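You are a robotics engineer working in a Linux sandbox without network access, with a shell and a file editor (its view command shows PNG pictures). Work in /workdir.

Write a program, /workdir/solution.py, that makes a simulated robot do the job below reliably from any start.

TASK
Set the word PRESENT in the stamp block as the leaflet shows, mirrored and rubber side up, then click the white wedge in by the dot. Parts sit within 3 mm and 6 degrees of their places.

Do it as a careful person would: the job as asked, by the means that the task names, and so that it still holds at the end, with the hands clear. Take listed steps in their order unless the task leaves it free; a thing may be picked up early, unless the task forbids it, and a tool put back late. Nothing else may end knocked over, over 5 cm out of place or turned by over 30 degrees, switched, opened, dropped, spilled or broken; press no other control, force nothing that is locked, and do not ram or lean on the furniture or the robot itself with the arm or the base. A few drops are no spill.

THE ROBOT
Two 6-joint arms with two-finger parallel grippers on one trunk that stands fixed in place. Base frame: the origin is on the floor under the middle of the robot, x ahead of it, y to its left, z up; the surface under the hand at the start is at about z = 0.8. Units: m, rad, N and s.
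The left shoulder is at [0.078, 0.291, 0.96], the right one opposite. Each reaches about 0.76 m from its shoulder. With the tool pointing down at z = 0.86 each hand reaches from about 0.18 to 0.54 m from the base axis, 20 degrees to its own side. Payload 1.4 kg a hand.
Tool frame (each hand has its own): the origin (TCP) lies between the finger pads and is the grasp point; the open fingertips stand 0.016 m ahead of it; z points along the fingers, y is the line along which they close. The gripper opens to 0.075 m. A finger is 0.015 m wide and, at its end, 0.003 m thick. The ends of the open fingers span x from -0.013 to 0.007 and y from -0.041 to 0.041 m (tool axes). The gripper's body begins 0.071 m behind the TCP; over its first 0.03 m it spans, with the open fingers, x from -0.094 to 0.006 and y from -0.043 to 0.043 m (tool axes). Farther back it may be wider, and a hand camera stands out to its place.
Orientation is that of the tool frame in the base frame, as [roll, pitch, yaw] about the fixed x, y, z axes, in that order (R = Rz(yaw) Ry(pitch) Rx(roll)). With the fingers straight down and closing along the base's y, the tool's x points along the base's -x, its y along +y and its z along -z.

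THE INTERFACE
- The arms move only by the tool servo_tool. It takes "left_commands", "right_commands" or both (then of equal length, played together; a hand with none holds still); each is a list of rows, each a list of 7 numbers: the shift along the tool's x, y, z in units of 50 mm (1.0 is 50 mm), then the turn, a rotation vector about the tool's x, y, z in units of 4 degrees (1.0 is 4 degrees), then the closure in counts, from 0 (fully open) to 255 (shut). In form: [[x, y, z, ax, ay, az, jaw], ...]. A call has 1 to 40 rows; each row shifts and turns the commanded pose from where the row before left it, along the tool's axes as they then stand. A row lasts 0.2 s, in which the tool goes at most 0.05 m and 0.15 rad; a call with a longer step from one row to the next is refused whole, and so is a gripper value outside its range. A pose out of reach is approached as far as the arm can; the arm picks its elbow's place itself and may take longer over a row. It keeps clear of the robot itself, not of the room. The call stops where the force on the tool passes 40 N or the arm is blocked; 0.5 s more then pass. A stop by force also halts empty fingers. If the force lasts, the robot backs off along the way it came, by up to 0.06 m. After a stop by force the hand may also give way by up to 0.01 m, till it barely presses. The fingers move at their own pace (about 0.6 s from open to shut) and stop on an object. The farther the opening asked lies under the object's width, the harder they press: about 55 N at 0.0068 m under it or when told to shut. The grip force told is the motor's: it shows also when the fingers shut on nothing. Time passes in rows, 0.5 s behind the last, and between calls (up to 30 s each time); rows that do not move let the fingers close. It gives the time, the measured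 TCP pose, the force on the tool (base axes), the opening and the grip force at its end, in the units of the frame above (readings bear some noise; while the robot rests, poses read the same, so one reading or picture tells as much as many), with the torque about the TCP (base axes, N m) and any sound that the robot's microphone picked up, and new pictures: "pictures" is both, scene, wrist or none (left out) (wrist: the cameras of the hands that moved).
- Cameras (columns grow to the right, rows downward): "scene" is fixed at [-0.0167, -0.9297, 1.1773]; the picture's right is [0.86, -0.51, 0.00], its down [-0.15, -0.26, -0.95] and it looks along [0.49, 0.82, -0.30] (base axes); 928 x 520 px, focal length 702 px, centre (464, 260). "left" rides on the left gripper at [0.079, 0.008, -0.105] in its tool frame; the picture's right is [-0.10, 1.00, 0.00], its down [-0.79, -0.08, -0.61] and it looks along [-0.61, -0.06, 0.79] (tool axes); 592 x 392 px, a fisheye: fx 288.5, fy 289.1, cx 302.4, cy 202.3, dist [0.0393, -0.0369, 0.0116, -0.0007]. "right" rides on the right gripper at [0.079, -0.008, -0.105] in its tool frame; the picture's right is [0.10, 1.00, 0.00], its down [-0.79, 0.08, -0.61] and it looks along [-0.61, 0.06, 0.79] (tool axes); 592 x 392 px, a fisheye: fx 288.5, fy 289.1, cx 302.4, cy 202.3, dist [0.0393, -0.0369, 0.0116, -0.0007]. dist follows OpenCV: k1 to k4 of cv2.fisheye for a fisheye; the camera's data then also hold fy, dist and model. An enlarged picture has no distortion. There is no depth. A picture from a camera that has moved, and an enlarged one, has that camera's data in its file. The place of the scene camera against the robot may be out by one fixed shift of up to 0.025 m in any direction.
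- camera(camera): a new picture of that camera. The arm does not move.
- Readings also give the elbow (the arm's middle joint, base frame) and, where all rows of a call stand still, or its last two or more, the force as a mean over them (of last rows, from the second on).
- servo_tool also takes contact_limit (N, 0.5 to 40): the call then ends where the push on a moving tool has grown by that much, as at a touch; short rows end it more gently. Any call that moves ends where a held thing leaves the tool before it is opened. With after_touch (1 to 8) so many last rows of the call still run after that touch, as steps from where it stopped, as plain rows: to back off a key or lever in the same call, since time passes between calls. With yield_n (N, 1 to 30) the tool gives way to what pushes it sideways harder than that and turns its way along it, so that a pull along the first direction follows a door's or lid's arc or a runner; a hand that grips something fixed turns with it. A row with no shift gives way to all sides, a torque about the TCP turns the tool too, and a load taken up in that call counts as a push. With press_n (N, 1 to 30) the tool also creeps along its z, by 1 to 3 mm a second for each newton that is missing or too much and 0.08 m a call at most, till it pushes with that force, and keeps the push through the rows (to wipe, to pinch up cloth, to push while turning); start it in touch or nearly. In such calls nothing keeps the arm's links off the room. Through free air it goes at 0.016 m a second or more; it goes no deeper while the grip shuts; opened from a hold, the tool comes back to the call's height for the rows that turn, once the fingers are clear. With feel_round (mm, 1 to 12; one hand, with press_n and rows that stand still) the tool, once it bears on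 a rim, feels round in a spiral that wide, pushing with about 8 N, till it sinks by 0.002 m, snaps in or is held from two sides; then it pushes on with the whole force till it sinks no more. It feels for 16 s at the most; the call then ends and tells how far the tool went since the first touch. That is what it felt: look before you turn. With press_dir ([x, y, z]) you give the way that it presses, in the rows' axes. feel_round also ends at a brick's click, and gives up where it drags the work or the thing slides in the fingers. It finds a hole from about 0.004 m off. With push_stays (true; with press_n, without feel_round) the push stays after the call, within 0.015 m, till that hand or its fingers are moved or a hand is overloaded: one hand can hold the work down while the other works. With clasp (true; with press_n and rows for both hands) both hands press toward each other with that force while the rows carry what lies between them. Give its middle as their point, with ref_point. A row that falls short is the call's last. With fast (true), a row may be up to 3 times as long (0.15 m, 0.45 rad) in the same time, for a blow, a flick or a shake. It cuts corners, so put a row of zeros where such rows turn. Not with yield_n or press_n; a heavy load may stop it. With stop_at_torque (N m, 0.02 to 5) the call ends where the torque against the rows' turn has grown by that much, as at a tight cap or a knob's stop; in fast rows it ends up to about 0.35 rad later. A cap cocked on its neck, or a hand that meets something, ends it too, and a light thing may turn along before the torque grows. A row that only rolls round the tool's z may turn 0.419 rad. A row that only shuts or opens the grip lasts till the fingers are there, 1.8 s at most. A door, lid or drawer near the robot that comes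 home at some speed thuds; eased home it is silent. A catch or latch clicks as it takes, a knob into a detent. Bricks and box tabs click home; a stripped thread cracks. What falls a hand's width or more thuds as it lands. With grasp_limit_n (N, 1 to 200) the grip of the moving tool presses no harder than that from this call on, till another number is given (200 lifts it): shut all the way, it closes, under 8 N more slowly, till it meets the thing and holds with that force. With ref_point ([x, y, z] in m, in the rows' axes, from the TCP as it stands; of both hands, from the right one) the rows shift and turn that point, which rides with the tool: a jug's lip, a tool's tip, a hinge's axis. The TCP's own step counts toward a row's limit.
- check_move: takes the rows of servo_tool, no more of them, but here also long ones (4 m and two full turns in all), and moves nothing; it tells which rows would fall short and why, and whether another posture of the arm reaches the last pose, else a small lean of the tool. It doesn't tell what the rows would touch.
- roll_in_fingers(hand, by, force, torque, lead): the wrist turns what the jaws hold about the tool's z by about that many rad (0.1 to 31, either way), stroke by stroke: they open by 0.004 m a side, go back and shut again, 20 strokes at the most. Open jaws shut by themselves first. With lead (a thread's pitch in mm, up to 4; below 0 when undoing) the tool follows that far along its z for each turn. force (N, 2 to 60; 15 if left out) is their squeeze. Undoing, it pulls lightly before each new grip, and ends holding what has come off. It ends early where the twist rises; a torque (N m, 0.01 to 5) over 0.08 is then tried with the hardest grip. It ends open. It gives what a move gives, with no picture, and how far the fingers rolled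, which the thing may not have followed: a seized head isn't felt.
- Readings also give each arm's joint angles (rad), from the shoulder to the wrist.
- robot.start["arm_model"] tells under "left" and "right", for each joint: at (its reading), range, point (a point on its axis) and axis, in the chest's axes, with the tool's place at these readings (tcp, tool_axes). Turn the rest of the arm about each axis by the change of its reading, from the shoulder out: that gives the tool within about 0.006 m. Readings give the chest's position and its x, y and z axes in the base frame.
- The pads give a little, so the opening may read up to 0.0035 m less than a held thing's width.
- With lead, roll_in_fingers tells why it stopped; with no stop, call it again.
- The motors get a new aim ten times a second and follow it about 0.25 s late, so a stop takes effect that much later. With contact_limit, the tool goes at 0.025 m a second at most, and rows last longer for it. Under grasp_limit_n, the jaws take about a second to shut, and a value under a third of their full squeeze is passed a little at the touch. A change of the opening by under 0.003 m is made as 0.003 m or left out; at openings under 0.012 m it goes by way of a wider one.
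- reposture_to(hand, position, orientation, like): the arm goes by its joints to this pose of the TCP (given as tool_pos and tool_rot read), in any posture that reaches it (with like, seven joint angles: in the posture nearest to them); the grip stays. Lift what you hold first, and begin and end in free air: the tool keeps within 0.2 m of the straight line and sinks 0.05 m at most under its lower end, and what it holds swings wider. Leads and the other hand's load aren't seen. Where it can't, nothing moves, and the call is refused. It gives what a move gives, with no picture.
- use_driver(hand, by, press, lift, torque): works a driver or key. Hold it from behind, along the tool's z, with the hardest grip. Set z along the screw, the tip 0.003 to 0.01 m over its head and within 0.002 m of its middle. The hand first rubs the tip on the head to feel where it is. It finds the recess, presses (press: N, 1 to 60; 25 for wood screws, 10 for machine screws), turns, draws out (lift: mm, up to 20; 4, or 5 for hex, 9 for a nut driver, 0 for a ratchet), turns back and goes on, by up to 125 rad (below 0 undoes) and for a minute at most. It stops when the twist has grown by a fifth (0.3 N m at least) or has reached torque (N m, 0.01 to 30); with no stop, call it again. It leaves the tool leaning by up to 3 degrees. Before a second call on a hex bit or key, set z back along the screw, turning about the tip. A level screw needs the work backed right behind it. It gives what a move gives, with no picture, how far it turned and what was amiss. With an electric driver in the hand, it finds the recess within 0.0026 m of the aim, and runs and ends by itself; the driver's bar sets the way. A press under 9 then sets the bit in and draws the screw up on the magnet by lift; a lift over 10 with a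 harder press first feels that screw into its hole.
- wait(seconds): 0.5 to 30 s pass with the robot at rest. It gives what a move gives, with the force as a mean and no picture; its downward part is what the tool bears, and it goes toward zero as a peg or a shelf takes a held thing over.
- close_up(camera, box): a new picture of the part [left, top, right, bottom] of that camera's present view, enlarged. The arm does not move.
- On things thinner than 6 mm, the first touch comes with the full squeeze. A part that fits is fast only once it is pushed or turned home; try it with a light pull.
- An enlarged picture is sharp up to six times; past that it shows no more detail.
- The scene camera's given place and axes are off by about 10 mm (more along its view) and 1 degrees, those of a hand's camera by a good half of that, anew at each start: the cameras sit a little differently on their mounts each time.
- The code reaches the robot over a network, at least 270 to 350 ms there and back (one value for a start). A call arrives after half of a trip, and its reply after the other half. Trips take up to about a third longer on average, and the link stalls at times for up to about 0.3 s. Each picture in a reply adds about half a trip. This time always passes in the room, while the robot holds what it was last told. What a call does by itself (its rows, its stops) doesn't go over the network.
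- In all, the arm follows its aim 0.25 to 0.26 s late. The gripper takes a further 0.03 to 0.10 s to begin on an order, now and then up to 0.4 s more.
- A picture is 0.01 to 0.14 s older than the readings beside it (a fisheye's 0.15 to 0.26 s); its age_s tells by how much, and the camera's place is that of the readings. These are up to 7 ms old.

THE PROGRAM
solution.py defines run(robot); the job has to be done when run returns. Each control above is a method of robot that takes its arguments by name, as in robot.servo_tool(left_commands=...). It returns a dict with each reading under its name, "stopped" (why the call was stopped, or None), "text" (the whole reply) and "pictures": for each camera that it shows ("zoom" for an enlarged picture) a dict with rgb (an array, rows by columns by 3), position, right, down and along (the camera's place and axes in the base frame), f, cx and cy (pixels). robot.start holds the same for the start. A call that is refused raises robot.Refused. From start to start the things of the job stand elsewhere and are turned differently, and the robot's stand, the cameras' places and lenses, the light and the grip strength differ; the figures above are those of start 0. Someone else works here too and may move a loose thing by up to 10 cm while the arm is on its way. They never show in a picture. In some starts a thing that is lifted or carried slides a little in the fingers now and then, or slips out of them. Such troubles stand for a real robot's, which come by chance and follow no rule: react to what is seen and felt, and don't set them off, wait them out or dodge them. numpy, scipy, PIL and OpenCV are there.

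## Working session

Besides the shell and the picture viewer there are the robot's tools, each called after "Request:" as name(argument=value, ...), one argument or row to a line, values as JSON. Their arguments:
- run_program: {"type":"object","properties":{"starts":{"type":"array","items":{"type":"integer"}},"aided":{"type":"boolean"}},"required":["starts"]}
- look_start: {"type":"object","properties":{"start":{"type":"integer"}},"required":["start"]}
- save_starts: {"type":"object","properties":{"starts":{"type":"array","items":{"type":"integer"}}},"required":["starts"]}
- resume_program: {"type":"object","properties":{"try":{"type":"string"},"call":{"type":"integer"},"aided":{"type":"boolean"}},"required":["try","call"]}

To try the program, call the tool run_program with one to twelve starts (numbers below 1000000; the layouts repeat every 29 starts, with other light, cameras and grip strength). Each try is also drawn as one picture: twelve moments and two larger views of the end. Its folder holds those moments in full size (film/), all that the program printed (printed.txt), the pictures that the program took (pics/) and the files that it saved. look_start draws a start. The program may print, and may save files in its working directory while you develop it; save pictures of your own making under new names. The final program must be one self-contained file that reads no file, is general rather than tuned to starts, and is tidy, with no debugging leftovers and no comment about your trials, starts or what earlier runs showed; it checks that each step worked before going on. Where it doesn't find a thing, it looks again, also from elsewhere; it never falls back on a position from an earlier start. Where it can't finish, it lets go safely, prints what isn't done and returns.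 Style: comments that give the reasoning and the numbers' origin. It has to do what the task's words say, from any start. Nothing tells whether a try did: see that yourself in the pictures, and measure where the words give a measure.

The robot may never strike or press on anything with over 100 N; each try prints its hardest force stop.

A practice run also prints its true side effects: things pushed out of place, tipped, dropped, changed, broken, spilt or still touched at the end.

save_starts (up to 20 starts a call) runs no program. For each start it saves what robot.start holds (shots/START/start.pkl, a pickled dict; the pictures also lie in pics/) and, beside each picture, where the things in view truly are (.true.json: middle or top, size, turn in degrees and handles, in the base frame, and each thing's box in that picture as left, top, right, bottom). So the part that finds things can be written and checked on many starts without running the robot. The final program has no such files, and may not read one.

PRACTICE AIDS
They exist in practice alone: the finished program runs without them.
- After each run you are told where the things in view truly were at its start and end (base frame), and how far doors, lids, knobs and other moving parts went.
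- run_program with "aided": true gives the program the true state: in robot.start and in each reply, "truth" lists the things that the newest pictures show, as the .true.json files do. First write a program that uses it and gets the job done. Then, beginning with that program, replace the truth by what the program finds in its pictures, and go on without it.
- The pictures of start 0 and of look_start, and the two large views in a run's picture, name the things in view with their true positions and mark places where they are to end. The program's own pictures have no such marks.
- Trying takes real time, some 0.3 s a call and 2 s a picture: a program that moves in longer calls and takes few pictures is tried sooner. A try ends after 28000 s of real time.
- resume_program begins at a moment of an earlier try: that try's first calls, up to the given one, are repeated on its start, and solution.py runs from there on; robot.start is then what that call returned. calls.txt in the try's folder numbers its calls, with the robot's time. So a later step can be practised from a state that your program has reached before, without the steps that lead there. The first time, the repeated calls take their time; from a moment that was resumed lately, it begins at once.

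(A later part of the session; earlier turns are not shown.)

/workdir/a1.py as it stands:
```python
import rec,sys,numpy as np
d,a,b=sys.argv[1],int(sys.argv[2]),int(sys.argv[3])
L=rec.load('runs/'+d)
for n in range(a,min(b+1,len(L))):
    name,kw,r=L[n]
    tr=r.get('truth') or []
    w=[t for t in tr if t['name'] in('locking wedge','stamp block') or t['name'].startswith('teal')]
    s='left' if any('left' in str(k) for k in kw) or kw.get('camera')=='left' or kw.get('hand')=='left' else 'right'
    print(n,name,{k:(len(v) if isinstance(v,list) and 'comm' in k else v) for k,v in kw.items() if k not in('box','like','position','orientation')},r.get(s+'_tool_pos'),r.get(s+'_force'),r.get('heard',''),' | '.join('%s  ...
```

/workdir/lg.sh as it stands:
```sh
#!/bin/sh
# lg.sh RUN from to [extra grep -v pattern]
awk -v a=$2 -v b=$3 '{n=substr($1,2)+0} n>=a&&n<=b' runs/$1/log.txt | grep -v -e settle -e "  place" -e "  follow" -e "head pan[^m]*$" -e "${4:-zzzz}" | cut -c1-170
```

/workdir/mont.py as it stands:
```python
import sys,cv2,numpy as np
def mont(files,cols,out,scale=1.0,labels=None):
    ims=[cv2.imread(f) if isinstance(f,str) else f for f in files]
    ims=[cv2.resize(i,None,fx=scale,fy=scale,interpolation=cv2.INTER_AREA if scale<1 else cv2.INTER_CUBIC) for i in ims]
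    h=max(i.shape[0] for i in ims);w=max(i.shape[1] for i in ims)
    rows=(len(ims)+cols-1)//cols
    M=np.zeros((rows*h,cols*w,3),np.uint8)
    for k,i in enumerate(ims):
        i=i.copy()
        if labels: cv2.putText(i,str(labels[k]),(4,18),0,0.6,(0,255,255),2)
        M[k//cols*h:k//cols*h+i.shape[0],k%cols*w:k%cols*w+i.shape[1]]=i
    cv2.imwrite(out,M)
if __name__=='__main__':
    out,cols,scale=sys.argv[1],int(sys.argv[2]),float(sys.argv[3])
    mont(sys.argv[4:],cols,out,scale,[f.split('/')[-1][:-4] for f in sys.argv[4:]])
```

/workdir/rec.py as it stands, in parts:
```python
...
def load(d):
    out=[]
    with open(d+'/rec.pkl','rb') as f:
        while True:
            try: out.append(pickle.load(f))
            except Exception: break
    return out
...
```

```bash
cd /workdir && grep -B2 -A3 SLID runs/014_start{0,21,24,3,6,26}/log.txt | grep -E "place|ERR" | cut -c9-190
```

```text
_start0/log.txt:[114 200]   place left share 0.82 roughSLID [ 1.5  0.8  1.1 -2.7 -1.4  2.9]
_start0/log.txt-[115 200] load N 0.79 [-0.  0.  0.] 1.0 (-1.2 35.0 16.2) yaw -90 tilt 0 ERR [-0.2 -0.  -0.8] dyaw 0 ttilt 1 
_start0/log.txt-[117 204]   place left share 0.88  [ 0.5  0.5  0.1 -0.9  0.   0.7]
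_start21/log.txt-[39 78] load T 0.85 [ 0.1 -0.1 -0. ] 3.0 (-1.1 52.9 17.0) yaw -90 tilt 0 ERR [-0.1 -0.1 -0. ] dyaw 0 ttilt 1 
_start21/log.txt:[41 81]   place right share 0.90 roughSLID [ 2.1 -0.5 -0.7  1.8 -2.7  2.7]
_start21/log.txt-[42 81] load T 0.75 [ 0.1 -0.  -0.1] 4.0 (-0.5 54.6 4.4) yaw -90 tilt 0 ERR [0.5 1.6 0.4] dyaw 0 ttilt 1 
_start21/log.txt:[145 277]   place right share 0.81 roughSLID [ 4.   0.9 -0.9  0.5 -1.1 -2.5]
_start21/log.txt-[146 277] load E 0.89 [0. 0. 0.] 6.0 (0.7 17.9 37.2) yaw -90 tilt 0 ERR [-0.3  5.9  0.2] dyaw 1 ttilt 1 
_start21/log.txt:[149 281]   place right share 0.85 roughSLID [-4.4 -2.   0.8  2.  -1.9  5.2]
_start21/log.txt-[150 281] load E 0.86 [-0.1 -0.  -0. ] -1.0 (-1.7 10.4 15.9) yaw -90 tilt 0 ERR [-0.7  0.4 -0.1] dyaw 0 ttilt 1 
_start21/log.txt-[152 285]   place right share 0.71  [ 0.1  1.7  0.6 -2.9 -1.1 -2.7]
_start24/log.txt-[64 120] load T 0.74 [ 0. -0.  0.] 0.0 (-2.1 55.1 11.7) yaw -90 tilt 1 ERR [-0.1  1.1 -0.3] dyaw 0 ttilt 1 
_start24/log.txt:[66 123]   place left share 0.89 roughSLID [ 2.5  1.8  0.9  0.2 -0.1  3. ]
_start24/log.txt-[67 123] load T 0.74 [-0. -0.  0.] -0.0 (-0.5 53.6 7.5) yaw -90 tilt 0 ERR [ 0.5  0.6 -0.5] dyaw 0 ttilt 0 
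_start3/log.txt:[168 297]   place left share 0.79 roughSLID [-0.3 -3.2  2.1  8.8 -2.   3.3]
_start3/log.txt-[169 297] check S 0.71 2.1 (-100.1 -69.3 -16.2) yaw 175 tilt 90 ERR [0.9 2.7 0.8] dyaw 61 ttilt 90 
_start6/log.txt:[343 616]   place right share 0.83 roughSLID [ 1.9 -2.1  1.5  0.7  1.2 -5.6]
_start6/log.txt-[344 616] load P 0.75 [-0.2  0.1 -0.1] -2.0 (0.2 -55.7 1.9) yaw -90 tilt 1 ERR [ 0.2 -1.7 -0.1] dyaw -0 ttilt 1 
_start6/log.txt:[347 622]   place right share 0.80 roughSLID [-3.1  1.3 -1.5 -0.2  1.   8. ]
_start6/log.txt-[348 622] load P 0.76 [ 0.2 -0.1  0.1] 1.0 (0.6 -47.1 18.9) yaw -90 tilt 1 ERR [-0.4  0.9  0.9] dyaw 0 ttilt 1 
_start6/log.txt-[350 626]   place right share 0.83  [-0.3 -0.4  1.2  0.7  1.2  0.9]
_start26/log.txt-[680 1220] seat wedge 0.69 rival 0.65 (-0.4 -61.7 3.8) yaw -90 tilt 0 ERR [-0.4  0.3  1.8] dyaw 0 ttilt 0 
_start26/log.txt:[682 1224]   place right share 0.80 roughSLID [ 2.4 -1.9  1.4 -0.6  1.2 -5.4]
_start26/log.txt-[683 1224] seat T 0.77 rival 0.73 (-0.2 59.3 3.1) yaw -90 tilt 0 ERR [-0.2  0.3  1.1] dyaw 0 ttilt 0 
_start26/log.txt-[684 1224] seat N 0.70 rival 0.59 (0.1 39.7 3.1) yaw -90 tilt 0 ERR [ 0.1 -0.3  1.1] dyaw 0 ttilt 0 
_start26/log.txt-[685 1224] seat E 0.68 rival 0.66 (0.1 21.4 3.0) yaw -90 tilt 0 ERR [0.1 0.4 1. ] dyaw 0 ttilt 0 
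```

```bash
cd /workdir && ./lg.sh 014_start12 335 445 | cut -c1-200
```

```text
[335 589] inspect P left 0.76 rival 0.58 (-61.3 125.0 -12.1) yaw -159 tilt 0 ERR [ 0.7  1.  -0.1] dyaw 0 ttilt 0 
[335 589] plan P 0.84 left [ 0. -1.  0.] tilt -15 [ 0.017 -0.043 30.   ]
[338 594] check P 0.89 0.5 (-61.2 125.2 -12.4) yaw -159 tilt 0 ERR [ 0.8  1.2 -0.4] dyaw 0 ttilt 0 
[342 599] check P 0.89 0.3 (-61.0 125.1 -12.4) yaw -159 tilt 0 ERR [ 1.   1.1 -0.4] dyaw 0 ttilt 0 
[343 602] grip P 21.0 of 22.0 54.8
[346 604] load P 0.74 [-0.1  0.  -0. ] 2.0 (-60.9 125.5 16.6) yaw -159 tilt 1 ERR [ 1.1  0.5 -0.4] dyaw 0 ttilt 2 
[346 604] destination -0.17 True (0.0 -51.9 5.0) yaw -90 tilt 0 tilt -15
[349 609] load P 0.74 [0. 0. 0.] 3.0 (0.4 -51.4 35.5) yaw -90 tilt 1 ERR [ 0.4  1.6 -1.5] dyaw -0 ttilt 2 
[353 614] load P 0.74 [0. 0. 0.] 1.0 (0.1 -52.6 18.9) yaw -90 tilt 0 ERR [ 1.1  1.4 -1.1] dyaw -0 ttilt 1 
[356 618] load P 0.72 [-0.  0.  0.] -3.0 (0.1 -52.1 5.1) yaw -90 tilt 0 ERR [ 1.1  1.9 -1.9] dyaw -0 ttilt 1 
[356 618] down [ 0.1 -0.2 -6.9] [0. 0. 0.] [ 0.1  0.  -0.1] [-0.9, 0.1, 1.5]
[357 621] slid 0.004 lag 2.7 z -6.8 [1.5, -1.4, -1.1]
[358 623] slid 0.007 lag 4.1 z -5.0 [1.9, -2.9, -0.3]
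[362 627] seat P 0.83 rival 0.69 (-1.0 -49.8 3.0) yaw -90 tilt 0 ERR [-1.   1.2  1. ] dyaw 1 ttilt 0 
[364 631]   paper [('0.39', array([108., -57.])), ('0.36', array([ 116., -129.])), ('0.36', array([ 88., -22.])), ('0.36', array([ 88., -22.]))]
[365 631]   adopt wedge 0.64 (59.7 -111.8 -17.0) yaw -111 tilt 90 ERR [-4.3  3.2  0. ] dyaw -73 ttilt 90
[368 641] inspect wedge left 0.66 rival 0.65 (61.2 -113.1 -13.6) yaw 140 tilt 8 ERR [-2.8  1.9  3.4] dyaw 178 ttilt 90 
[372 652] inspect wedge right 0.58 rival 0.54 (63.2 -114.5 -15.4) yaw -100 tilt 93 ERR [-0.8  0.5  1.6] dyaw -62 ttilt 90 
[375 658] inspect wedge right 0.60 rival 0.57 (63.1 -114.0 -17.2) yaw -62 tilt 90 ERR [-0.9  1.  -0.2] dyaw -24 ttilt 90 
[375 658] plan wedge 3.13 left [ 0. -1.  0.] tilt 50 [ 0.022  0.027 30.   ]
[378 674] check wedge hidden
[381 678] check wedge hidden
[382 680] grip wedge 20.6 of 22.0 55.4
[385 682] load wedge 0.71 [0.3 0.4 2.1] 203.0 (61.9 -114.4 8.2) yaw 141 tilt 78 ERR [-0.1 -0.4 -1.8] dyaw -161 ttilt 89 
[385 682] destination 2.34 False (-110.0 -200.0 -14.0) yaw -120 tilt 0 tilt -28
[388 689] load wedge 0.64 [-0.1  0.   0.1] 1.0 (-107.9 -196.0 6.8) yaw -120 tilt 0 ERR [-1.9  0.   0.8] dyaw -179 ttilt 12 
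[394 700] inspect wedge left 0.75 rival 0.58 (-107.8 -195.7 -14.0) yaw -120 tilt 0 ERR [-0.8  1.3 -0. ] dyaw -180 ttilt 0 
[394 700] plan wedge 0.34 left [0. 1. 0.] tilt 15 [ 0.007 -0.004 30.   ]
[397 708] check wedge 0.74 2.0 (-108.8 -197.1 -13.5) yaw -120 tilt 1 ERR [-1.8 -0.1  0.5] dyaw 180 ttilt 0 
[401 713] check wedge 0.72 0.6 (-108.5 -196.8 -13.1) yaw -120 tilt 1 ERR [-1.5  0.2  0.9] dyaw -180 ttilt 0 
[402 716] grip wedge 20.8 of 22.0 54.8
[405 718] load wedge 0.64 [-0.2  0.3 -0.1] 6.0 (-109.3 -196.3 14.9) yaw -121 tilt 1 ERR [-0.3  0.7  0.9] dyaw -180 ttilt 0 
[405 718] destination -0.53 True (0.0 -62.4 3.0) yaw -90 tilt 0 tilt 15
[408 723] load wedge 0.75 [ 0.1  0.  -0. ] -7.0 (0.0 -63.9 31.6) yaw -90 tilt 0 ERR [ 0.  -0.9  0.6] dyaw 180 ttilt 1 
[412 728] load wedge 0.86 [ 0.1  0.  -0.1] -1.0 (-0.1 -64.7 24.1) yaw -90 tilt 1 ERR [ 0.9 -0.7  0.1] dyaw -180 ttilt 0 
[413 732] down [ 2.5 -5.7  0.1] [0. 0. 0.] [-1.4 -0.6 -0. ] [1.2, -1.0, 5.3]
[415 736] down [ 3.6 -5.1  0.3] [-0.9  2.   0. ] [-1.6 -1.  -0.2] [2.1, -2.9, 4.5]
[417 741] down [ 3.3 -4.7 -0. ] [-2.1  2.5  0. ] [-1.7 -1.3 -0.2] [-4.4, 1.3, 3.7]
[420 743] load wedge 0.78 [-0.   0.  -0.1] -2.0 (1.2 -65.5 16.6) yaw -90 tilt 2 ERR [1.2 0.5 0.6] dyaw 180 ttilt 1 
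[421 746] down [ 3.  -4.2  0.3] [-2.5  2.5  0. ] [-1.6 -1.1 -0.1] [-1.3, -0.1, 4.2]
[423 751] down [ 2.5 -4.1  0.4] [-2.5  2.5  0. ] [-1.6 -1.1 -0.1] [2.6, -2.9, 4.9]
[425 754] down [ 2.4 -4.3  0.3] [-2.5  2.5  0. ] [-1.6 -1.2 -0.3] [2.6, -2.9, 5.9]
[428 756] load wedge 0.82 [ 0.1  0.  -0.1] 2.0 (0.7 -65.5 16.6) yaw -90 tilt 1 ERR [0.7 0.5 0.6] dyaw 180 ttilt 1 
[429 760] down [ 2.4 -4.   0.5] [-2.5  2.5  0. ] [-1.6 -1.  -0.1] [0.8, -1.2, 4.4]
[431 764] down [ 2.5 -4.   0.6] [-2.5  2.5  0. ] [-1.6 -1.1 -0.2] [0.9, -1.3, 4.7]
[433 768] down [ 2.2 -3.8  0.3] [-2.5  2.5  0. ] [-1.5 -0.9  0.1] [1.8, -2.1, 5.6]
[436 770] load wedge 0.78 [ 0.1 -0.  -0.1] 2.0 (0.6 -65.1 16.7) yaw -90 tilt 1 ERR [0.6 0.9 0.7] dyaw 180 ttilt 1 
[437 774] down [ 1.6 -3.7  0.2] [-2.5  2.5  0. ] [-1.4 -1.  -0.3] [0.9, -2.5, 5.4]
[438 776] SETBACK the wedge does not go into the slot
[441 778] load wedge 0.77 [ 0.6  0.1 -0.7] 53.0 (1.0 -63.9 40.5) yaw -90 tilt 2 ERR [1.  0.1 0.5] dyaw -180 ttilt 1 
[444 782] load wedge 0.65 [-0.1 -0.1  0.1] -6.0 (-108.7 -198.2 8.4) yaw -90 tilt 1 ERR [ 0.3 -0.2  0.4] dyaw -180 ttilt 2 
```

```bash
cd /workdir && python3 a1.py 014_start12 352 364 | cut -c1-230; cat gp.py; python3 - <<'E'
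import rec,numpy as np
L=rec.load('runs/014_start12')
for n in (308,320,326,330,334,355,361,363,407,411,419,427,435,440,443,480,490,500,550):
    for k in range(n,n+6):
        tr=L[k][2].get('truth')
        if tr and L[k][2].get('pictures'):
            print(k,[(t['name'][:4],round(t['centre'][1]-.09,3),t['centre'][2],t['tilt']) for t in tr if abs(t['centre'][0]-.456)<.01 and 'letter' in t['name']]); break
E
```

```text
352 camera {'camera': 'left'} None None  teal l [0.454, 0.037, 0.853] y-90.0 t1 | lockin [0.518, -0.024, 0.816] y-38.0 t90 | stamp  [0.455, 0.091, 0.821] y-90.0 t0
353 close_up {'camera': 'left'} None None  
354 servo_tool {'left_commands': 5} [0.4532, 0.0335, 0.8555] [-0.9, 0.1, 1.5]  
355 camera {'camera': 'left'} None None  teal l [0.454, 0.037, 0.84] y-90.0 t1 | lockin [0.518, -0.024, 0.816] y-38.0 t90 | stamp  [0.455, 0.091, 0.821] y-90.0 t0
356 close_up {'camera': 'left'} None None  
357 servo_tool {'left_commands': 5} [0.455, 0.0423, 0.8556] [1.5, -1.4, -1.1]  
358 servo_tool {'left_commands': 3} [0.4544, 0.0438, 0.8574] [1.9, -2.9, -0.3]  
359 servo_tool {'left_commands': 2} [0.4546, 0.0457, 0.8571] [3.6, -1.1, -1.5]  
360 servo_tool {'left_commands': 7} [0.4549, 0.047, 0.8924] [-0.2, 0.0, -2.7]  
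361 camera {'camera': 'left'} None None  teal l [0.454, 0.04, 0.835] y-91.0 t0 | lockin [0.518, -0.024, 0.816] y-38.0 t90 | stamp  [0.454, 0.091, 0.821] y-90.0 t0
362 close_up {'camera': 'left'} None None  
363 servo_tool {'left_commands': 6} [0.5202, 0.0322, 0.8891] [-1.9, -0.7, -0.3]  
364 camera {'camera': 'left'} None None  teal l [0.454, 0.04, 0.835] y-91.0 t0 | lockin [0.518, -0.024, 0.816] y-38.0 t90 | stamp  [0.454, 0.091, 0.821] y-90.0 t0
# gp.py cols scale run:call ... -> m1.png
import rec,sys,cv2,numpy as np
from mont import mont
ims=[];C={}
for a in sys.argv[3:]:
    d,k=a.split(':'); d=d if 'start' in d else sorted(__import__('glob').glob('runs/*_start'+d))[-1][5:]
    if d not in C: C={d:rec.load('runs/'+d)}
    p=list(rec.decode(C[d][int(k)][2])['pictures'].values())[0]; ims.append(np.ascontiguousarray(p['rgb'][:,:,::-1]))
mont(ims,int(sys.argv[1]),'m1.png',float(sys.argv[2]),sys.argv[3:])
308 [('oran', 0.06, 0.835, 0), ('blue', 0.041, 0.835, 0), ('red ', 0.022, 0.835, 0), ('gree', 0.006, 0.835, 0), ('red ', -0.009, 0.835, 0)]
320 [('oran', 0.06, 0.835, 0), ('blue', 0.041, 0.835, 0), ('red ', 0.022, 0.835, 0), ('gree', 0.006, 0.835, 0), ('red ', -0.009, 0.835, 0), ('yell', -0.034, 0.869, 1)]
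326 [('oran', 0.06, 0.835, 0), ('blue', 0.041, 0.835, 0), ('red ', 0.022, 0.835, 0), ('gree', 0.006, 0.835, 0), ('red ', -0.009, 0.835, 0), ('yell', -0.032, 0.838, 1)]
331 [('oran', 0.06, 0.835, 0), ('blue', 0.041, 0.835, 0), ('red ', 0.022, 0.835, 0), ('gree', 0.007, 0.835, 0), ('red ', -0.009, 0.835, 0), ('yell', -0.026, 0.835, 0)]
334 [('oran', 0.06, 0.835, 0), ('blue', 0.041, 0.835, 0), ('red ', 0.022, 0.835, 0), ('gree', 0.007, 0.835, 0), ('red ', -0.009, 0.835, 0), ('yell', -0.026, 0.835, 0)]
355 [('oran', 0.06, 0.835, 0), ('blue', 0.041, 0.835, 0), ('red ', 0.022, 0.835, 0), ('gree', 0.007, 0.835, 0), ('red ', -0.009, 0.835, 0), ('yell', -0.026, 0.835, 0), ('teal', -0.053, 0.84, 1)]
361 [('oran', 0.06, 0.835, 0), ('blue', 0.041, 0.835, 0), ('red ', 0.022, 0.835, 0), ('gree', 0.007, 0.835, 0), ('red ', -0.009, 0.835, 0), ('yell', -0.028, 0.835, 0), ('teal', -0.05, 0.835, 0)]
364 [('oran', 0.06, 0.835, 0), ('blue', 0.041, 0.835, 0), ('red ', 0.022, 0.835, 0), ('gree', 0.007, 0.835, 0), ('red ', -0.009, 0.835, 0), ('yell', -0.028, 0.835, 0), ('teal', -0.05, 0.835, 0)]
407 [('oran', 0.06, 0.835, 0), ('blue', 0.041, 0.835, 0), ('red ', 0.022, 0.835, 0), ('gree', 0.007, 0.835, 0), ('red ', -0.009, 0.835, 0), ('yell', -0.028, 0.835, 0), ('teal', -0.05, 0.835, 0)]
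411 [('oran', 0.06, 0.835, 0), ('blue', 0.041, 0.835, 0), ('red ', 0.022, 0.835, 0), ('gree', 0.007, 0.835, 0), ('red ', -0.009, 0.835, 0), ('yell', -0.028, 0.835, 0), ('teal', -0.051, 0.836, 7)]
419 [('oran', 0.06, 0.835, 1), ('blue', 0.041, 0.835, 1), ('red ', 0.023, 0.835, 1), ('gree', 0.007, 0.835, 1), ('red ', -0.008, 0.835, 1), ('yell', -0.025, 0.836, 1), ('teal', -0.049, 0.835, 64)]
427 [('oran', 0.061, 0.835, 2), ('blue', 0.041, 0.835, 2), ('red ', 0.023, 0.835, 2), ('gree', 0.007, 0.835, 2), ('red ', -0.008, 0.836, 2), ('yell', -0.025, 0.836, 2), ('teal', -0.049, 0.835, 68)]
435 [('oran', 0.061, 0.835, 2), ('blue', 0.041, 0.835, 2), ('red ', 0.023, 0.835, 2), ('gree', 0.007, 0.835, 1), ('red ', -0.008, 0.835, 2), ('yell', -0.025, 0.837, 2), ('teal', -0.048, 0.834, 73)]
440 [('oran', 0.06, 0.835, 0), ('blue', 0.041, 0.835, 0), ('red ', 0.022, 0.835, 0), ('gree', 0.007, 0.835, 0), ('red ', -0.009, 0.835, 0), ('yell', -0.026, 0.835, 0), ('teal', -0.051, 0.831, 90)]
443 [('oran', 0.06, 0.835, 0), ('blue', 0.041, 0.835, 0), ('red ', 0.022, 0.835, 0), ('gree', 0.007, 0.835, 0), ('red ', -0.009, 0.835, 0), ('yell', -0.026, 0.835, 0), ('teal', -0.051, 0.831, 90)]
483 [('oran', 0.06, 0.835, 0), ('blue', 0.041, 0.835, 0), ('red ', 0.022, 0.835, 0), ('gree', 0.007, 0.835, 0), ('red ', -0.009, 0.835, 0), ('yell', -0.026, 0.835, 0), ('teal', -0.053, 0.831, 90)]
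491 [('oran', 0.06, 0.835, 0), ('blue', 0.041, 0.835, 0), ('red ', 0.022, 0.835, 0), ('gree', 0.007, 0.835, 0), ('red ', -0.009, 0.835, 0), ('yell', -0.026, 0.835, 0), ('teal', -0.054, 0.831, 90)]
500 [('oran', 0.06, 0.835, 0), ('blue', 0.041, 0.835, 0), ('red ', 0.022, 0.835, 0), ('gree', 0.007, 0.835, 0), ('red ', -0.009, 0.835, 0), ('yell', -0.026, 0.835, 0), ('teal', -0.054, 0.831, 90)]
550 [('oran', 0.06, 0.835, 0), ('blue', 0.041, 0.835, 0), ('red ', 0.022, 0.835, 0), ('gree', 0.006, 0.835, 0), ('red ', -0.009, 0.835, 0), ('yell', -0.027, 0.835, 0), ('teal', -0.056, 0.831, 90)]
```

```bash
cd /workdir && ./lg.sh 014_start1 300 470 | grep -v -E "seat (T|N|E|S|R)" | cut -c1-200 | head -120
```

```text
[300 483] inspect wedge right 0.62 rival 0.56 (-106.5 -197.6 -14.0) yaw 61 tilt 180 ERR [1.5 1.4 0. ] dyaw 1 ttilt 180 
[303 489] inspect wedge right 0.68 rival 0.62 (-108.4 -197.7 -14.2) yaw -119 tilt 0 ERR [-0.4  1.3 -0.2] dyaw -179 ttilt 180 
[306 495] inspect wedge right 0.63 rival 0.60 (-108.4 -197.7 -14.2) yaw -119 tilt 0 ERR [-0.4  1.3 -0.2] dyaw -179 ttilt 180 
[306 495] plan wedge 0.33 right [ 0. -1.  0.] tilt -20 [ 0.024 -0.013 30.   ]
[309 501] check wedge 0.61 2.3 (-106.9 -196.9 -15.3) yaw -120 tilt 0 ERR [ 1.1  2.1 -1.3] dyaw -180 ttilt 180 
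[313 506] check wedge 0.50 1.0 (-107.0 -196.8 -16.3) yaw -120 tilt 0 ERR [ 1.   2.2 -2.3] dyaw -180 ttilt 180 
[314 509] grip wedge 20.9 of 22.0 51.0
[317 511] load wedge 0.61 [0.1 0.1 0. ] 2.0 (-105.5 -196.4 13.4) yaw -120 tilt 0 ERR [ 1.5  1.6 -2.6] dyaw 180 ttilt 180 
[317 511] destination -0.85 True (0.0 -61.0 3.0) yaw 90 tilt 0 tilt -20
[320 518] load wedge 0.75 [ 0.   0.1 -0.1] 3.0 (-4.7 -65.2 31.7) yaw 91 tilt 0 ERR [ 0.3  0.8 -2.3] dyaw 180 ttilt 179 
[324 524] load wedge 0.75 [ 0.  0. -0.] 1.0 (2.0 -63.0 14.5) yaw 89 tilt 0 ERR [ 1.  -0.  -2.5] dyaw -180 ttilt 179 
[327 526] load wedge 0.77 [ 0.1 -0.  -0. ] 5.0 (2.1 -62.4 7.3) yaw 90 tilt 0 ERR [ 1.1  0.6 -2.7] dyaw 180 ttilt 180 
[327 526] down [ 2.2 -1.3 -2.7] [0. 0. 0.] [ 0.4 -0.2 -0.3] [0.6, -1.4, 3.8]
[331 532] seat wedge 0.44 rival 0.51 (1.6 -65.0 -1.4) yaw 90 tilt 0 ERR [ -0.4  -2.  -11.4] dyaw 180 ttilt 180 
[334 536] inspect wedge right 0.50 rival 0.49 (2.0 -63.0 6.3) yaw -90 tilt 0 ERR [-0.   0.  -3.7] dyaw 0 ttilt 180 
[337 542] inspect wedge right 0.62 rival 0.58 (2.0 -62.4 6.8) yaw -90 tilt 0 ERR [-0.   0.6 -3.2] dyaw -0 ttilt 180 
[340 549] inspect wedge right 0.64 rival 0.59 (2.0 -62.4 6.8) yaw -90 tilt 0 ERR [-0.   0.6 -3.2] dyaw -0 ttilt 180 
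[349 557] seat P 0.81 rival 0.71 (-1.0 -44.6 2.9) yaw -90 tilt 0 ERR [-0.   0.4  0.9] dyaw 0 ttilt 0 
[350 557] seat wedge 0.72 rival 0.66 (0.8 -62.0 7.3) yaw -90 tilt 1 ERR [-1.2  1.  -2.7] dyaw -0 ttilt 180 
[353 570] seat wedge 0.58 rival 0.50 (1.1 -62.9 7.6) yaw -90 tilt 0 ERR [-0.9  0.1 -2.4] dyaw -0 ttilt 180 
[356 578] seat wedge 0.53 rival 0.48 (2.1 -62.4 8.2) yaw -90 tilt 0 ERR [ 0.1  0.6 -1.8] dyaw 0 ttilt 180 
[359 582] inspect wedge right 0.53 rival 0.51 (2.2 -63.2 6.3) yaw -90 tilt 0 ERR [ 0.2 -0.2 -3.7] dyaw -0 ttilt 180 
[362 588] inspect wedge right 0.62 rival 0.56 (2.3 -62.4 6.2) yaw 90 tilt 0 ERR [ 0.3  0.6 -3.8] dyaw 180 ttilt 180 
[365 596] inspect wedge right 0.64 rival 0.58 (2.3 -62.4 6.2) yaw 90 tilt 0 ERR [ 0.3  0.6 -3.8] dyaw 180 ttilt 180 
[365 596] press 0.059213692638727104 right 0.0 15.0
[370 609] landed [-1.652  1.174  9.212] [1.6, 0.9, 7.2]
[371 615] pressed 15 [-4.825  6.404  7.113] [-5.1, -0.4, 4.9] None
[372 622] pressed 26 [-4.687  5.964  7.377] [-5.5, -2.5, 2.7] None
[382 626] seat P 0.78 rival 0.68 (0.1 -47.7 3.1) yaw -90 tilt 0 ERR [ 0.1 -0.7  1.1] dyaw -0 ttilt 0 
[383 626] seat wedge 0.61 rival 0.57 (1.9 -64.6 7.5) yaw 89 tilt 0 ERR [-0.1 -0.6 -2.5] dyaw -180 ttilt 180 
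[387 641] seat wedge 0.62 rival 0.53 (1.4 -64.2 6.8) yaw 90 tilt 0 ERR [-0.6 -0.2 -3.2] dyaw -179 ttilt 180 
[387 641] press 0.9139921803550634 right -20.0 15.0
[392 653] landed [ 0.806  0.92  10.249] [1.3, 1.8, 6.7]
[393 659] pressed 15 [-1.69  5.87  8.85] [-4.2, -1.0, 3.6] None
[394 666] pressed 26 [-1.719  6.044  8.658] [-3.4, -0.7, 4.8] None
[404 670] seat P 0.74 rival 0.57 (0.3 -45.2 3.0) yaw -91 tilt 0 ERR [ 0.3 -0.2  1. ] dyaw -0 ttilt 0 
[405 670] seat wedge 0.39 rival 0.65 (1.4 -60.4 6.9) yaw 88 tilt 1 ERR [ 1.4  0.6 -3.1] dyaw 180 ttilt 161 
[408 684] seat wedge 0.33 rival 0.72 (1.5 -58.2 5.1) yaw 90 tilt 1 ERR [ 1.5  2.8 -4.9] dyaw -178 ttilt 161 
[411 690] seat wedge 0.41 rival 0.63 (0.9 -63.1 6.6) yaw 89 tilt 0 ERR [ 0.9 -2.1 -3.4] dyaw -179 ttilt 161 
[414 694] inspect wedge right 0.70 rival 0.60 (0.4 -62.7 6.9) yaw 88 tilt 19 ERR [ 0.4 -1.7 -3.1] dyaw 180 ttilt 161 
[417 697] inspect wedge right 0.70 rival 0.62 (0.2 -62.5 6.8) yaw -92 tilt 19 ERR [ 0.2 -1.5 -3.2] dyaw -0 ttilt 161 
[417 697] plan wedge 0.99 right [0. 1. 0.] tilt -9 [-5.015 -0.026 30.   ]
[420 707] check wedge 0.46 1.4 (0.9 -62.3 8.0) yaw -92 tilt 19 ERR [ 0.9 -1.3 -2. ] dyaw -0 ttilt 161 
[420 707] SETBACK the wedge is not as it was
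[425 714] inspect wedge right 0.56 rival 0.52 (-0.7 -62.0 1.0) yaw 87 tilt 180 ERR [-0.7 -1.  -9. ] dyaw 179 ttilt 161 
[428 720] inspect wedge right 0.54 rival 0.47 (1.5 -62.2 6.3) yaw 87 tilt 20 ERR [ 1.5 -1.2 -3.7] dyaw 179 ttilt 161 
[431 728] inspect wedge right 0.59 rival 0.52 (1.5 -62.2 6.3) yaw 87 tilt 20 ERR [ 1.5 -1.2 -3.7] dyaw 179 ttilt 161 
[431 728] plan wedge 1.10 right [0. 1. 0.] tilt -2 [-5.586 -0.067 30.   ]
[434 735] check wedge 0.61 1.7 (0.3 -62.5 7.4) yaw 88 tilt 19 ERR [ 0.3 -1.5 -2.6] dyaw 180 ttilt 161 
[438 740] check wedge 0.55 0.3 (0.5 -62.5 7.5) yaw 88 tilt 19 ERR [ 0.5 -1.5 -2.5] dyaw 180 ttilt 161 
[439 743] grip wedge 20.9 of 22.0 51.0
[442 745] load wedge 0.61 [0.8 0.4 1.9] -541.0 (-5.0 -65.8 33.5) yaw 93 tilt 18 ERR [-0.  -1.8 -4.5] dyaw -174 ttilt 160 
[442 745] destination -0.94 True (0.0 -61.2 3.0) yaw -90 tilt 0 tilt -16
[445 753] load wedge 0.59 [-0.  0. -0.] -1.0 (-0.6 -63.4 38.4) yaw -90 tilt 1 ERR [-0.6  1.6 -3.6] dyaw 179 ttilt 148 
[449 758] load wedge 0.49 [0. 0. 0.] 1.0 (0.4 -60.5 16.9) yaw -90 tilt 0 ERR [ 0.4  2.5 -4.1] dyaw 180 ttilt 148 
[450 762] down [0.5 1.1 4.4] [0. 0. 0.] [ 0.9 -0.6  0.2] [0.4, 0.1, 5.9]
[452 766] down [-0.8 -0.5 -1.6] [-0.2 -0.4  0. ] [ 0.1 -0.1  0.1] [0.8, 0.1, 4.5]
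[454 770] down [ 0.8 -0.1 -1.9] [ 0.1 -0.2  0. ] [ 0.1 -0.4  0.1] [0.2, -1.2, 3.8]
[457 772] load wedge 0.59 [-0. -0. -0.] -1.0 (0.8 -61.4 16.0) yaw -90 tilt 0 ERR [-0.2  3.6 -3. ] dyaw -180 ttilt 148 
[460 776] load wedge 0.66 [0.  0.2 0. ] -2.0 (-0.0 -60.3 3.0) yaw -90 tilt 0 ERR [ 1.   3.7 -4. ] dyaw 180 ttilt 148 
[460 776] down [-0.1  0.9 -7. ] [-0.2 -0.2  0. ] [ 0.1  0.1 -0.1] [-0.5, 0.2, 1.7]
[464 782] seat wedge 0.41 rival 0.54 (-0.4 -64.8 3.8) yaw -90 tilt 0 ERR [ 0.6 -0.8 -3.2] dyaw 180 ttilt 148 
[467 785] inspect wedge right 0.48 rival 0.45 (-0.5 -66.2 7.0) yaw 90 tilt 60 ERR [ 0.5 -2.2  0. ] dyaw -0 ttilt 148 
[470 791] inspect wedge right 0.49 rival 0.48 (1.4 -62.2 2.0) yaw -88 tilt 30 ERR [ 2.4  1.8 -5. ] dyaw -178 ttilt 148 
```

```bash
cd /workdir && ./lg.sh 014_start1 255 300 | cut -c1-200; ls runs/014_start1/dbg | awk -F. '$1>=255 && $1<=345' | tr '\n' ' '; python3 gp.py 4 0.6 1:300 1:303 1:306 1:309 1:313 1:317 1:320 1:324
```

```text
[256 407] load P 0.77 [ 0.  0. -0.] 1.0 (-0.6 -51.1 7.0) yaw -90 tilt 0 ERR [-0.6  0.9 -0. ] dyaw 0 ttilt 2 
[256 407] down [-0.6  0.8 -5. ] [0. 0. 0.] [-0.   0.1  0.1] [-1.4, 0.6, 1.5]
[257 410] slid 0.004 lag 0.5 z -6.0 [-0.4, -2.1, -0.2]
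[258 411] slid 0.007 lag 2.9 z -6.5 [-6.9, -5.1, 0.0]
[259 412] slid 0.01 lag 5.6 z -6.4 [-3.9, -2.9, -0.4]
[263 416] seat P 0.88 rival 0.66 (-0.4 -45.3 3.0) yaw -90 tilt 0 ERR [0.6 0.7 1. ] dyaw -0 ttilt 0 
[265 422]   paper [('0.38', array([  92., -147.])), ('0.38', array([  93., -147.])), ('0.36', array([  53., -275.])), ('0.35', array([112., -48.]))]
[269 422]   adopt wedge 0.59 (90.9 -146.0 -23.0) yaw -2 tilt 0 ERR [-0.1  0.  -0. ] dyaw 0 ttilt 180
[272 434] inspect wedge right 0.63 rival 0.59 (90.0 -147.2 -23.0) yaw -2 tilt 0 ERR [-1.  -1.2 -0. ] dyaw 0 ttilt 180 
[275 442] inspect wedge right 0.63 rival 0.57 (90.0 -147.2 -23.0) yaw -2 tilt 0 ERR [-1.  -1.2 -0. ] dyaw 0 ttilt 180 
[278 448] inspect wedge right 0.62 rival 0.58 (90.0 -147.2 -23.0) yaw -2 tilt 0 ERR [-1.  -1.2 -0. ] dyaw 0 ttilt 180 
[278 448] plan wedge 0.83 right [0. 1. 0.] tilt 20 [-0.001 -0.041 30.   ]
[281 455] check wedge 0.54 2.6 (90.9 -145.7 -24.6) yaw -2 tilt 1 ERR [-0.1  0.3 -1.6] dyaw -0 ttilt 180 
[285 460] check wedge 0.59 1.6 (91.8 -145.7 -25.9) yaw -1 tilt 1 ERR [ 0.8  0.3 -2.9] dyaw 1 ttilt 180 
[286 463] grip wedge 20.9 of 22.0 51.1
[289 465] load wedge 0.66 [ 1.3 -0.1 -4.7] -131.0 (89.0 -146.6 6.7) yaw -3 tilt 8 ERR [-3.   0.4  0.7] dyaw -1 ttilt 180 
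[289 465] destination 2.34 False (-110.0 -200.0 -14.0) yaw 60 tilt 0 tilt 12
[292 470] load wedge 0.62 [ 0.1 -0.1 -0.1] 2.0 (-107.7 -198.1 12.4) yaw 60 tilt 0 ERR [-0.7 -2.1  1.4] dyaw -0 ttilt 172 
[300 483] inspect wedge right 0.62 rival 0.56 (-106.5 -197.6 -14.0) yaw 61 tilt 180 ERR [1.5 1.4 0. ] dyaw 1 ttilt 180 
0256.jpg 0263.jpg 0272.jpg 0275.jpg 0278.jpg 0281.jpg 0285.jpg 0289.jpg 0292.jpg 0300.jpg 0303.jpg 0306.jpg 0309.jpg 0313.jpg 0317.jpg 0320.jpg 0324.jpg 0327.jpg 0331.jpg 0334.jpg 0337.jpg 0340.jpg 0343.jpg 0344.jpg 0345.jpg 
```

View /workdir/m1.png

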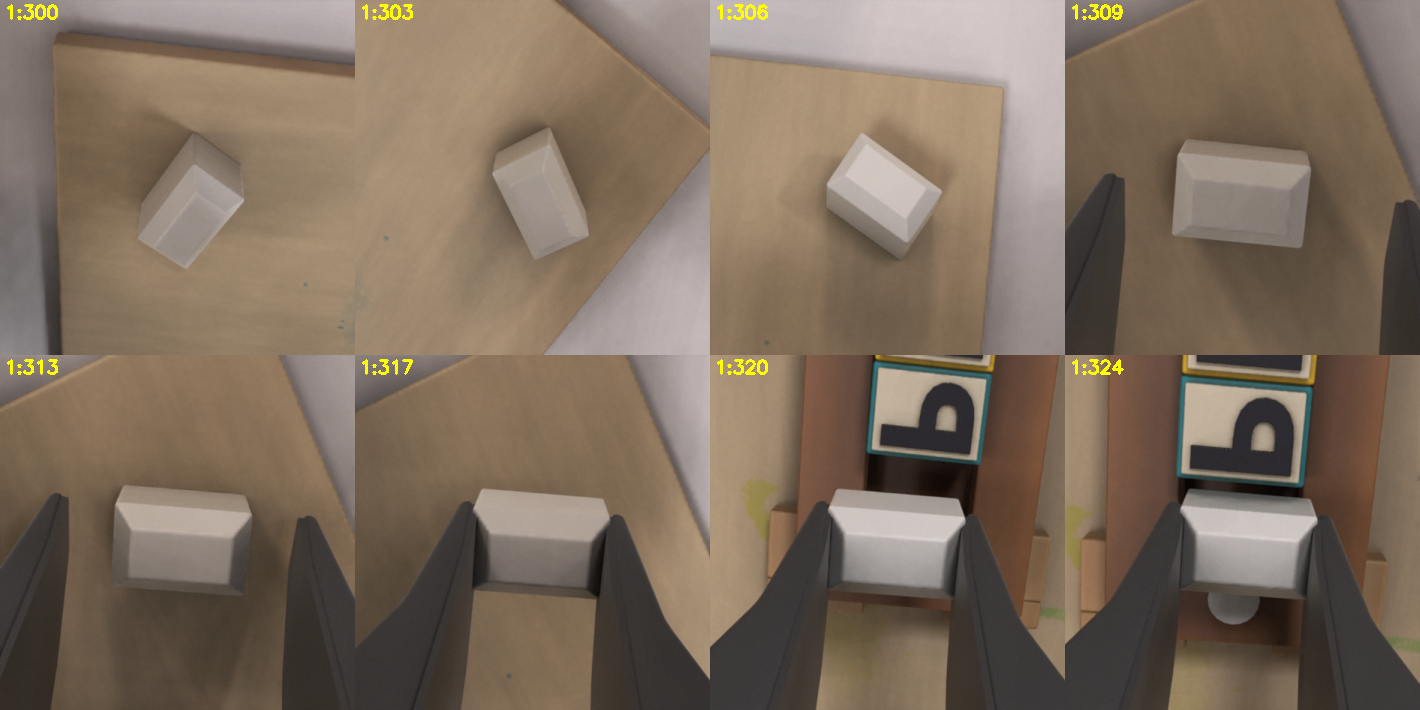

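```bash
cd /workdir; wc -l src/*.py; ls runs | tail -15
```

```text
   114 src/0_head.py
    75 src/1_arm.py
   161 src/2_things.py
   150 src/3_view.py
   284 src/4_find.py
   170 src/5_scene.py
    73 src/6_room.py
   302 src/7_hand.py
   200 src/8_plan.py
   638 src/9_job.py
  2167 total
013_start15
013_start19
013_start6
014_start0
014_start1
014_start12
014_start18
014_start2
014_start21
014_start23
014_start24
014_start26
014_start3
014_start6
014_start7
```

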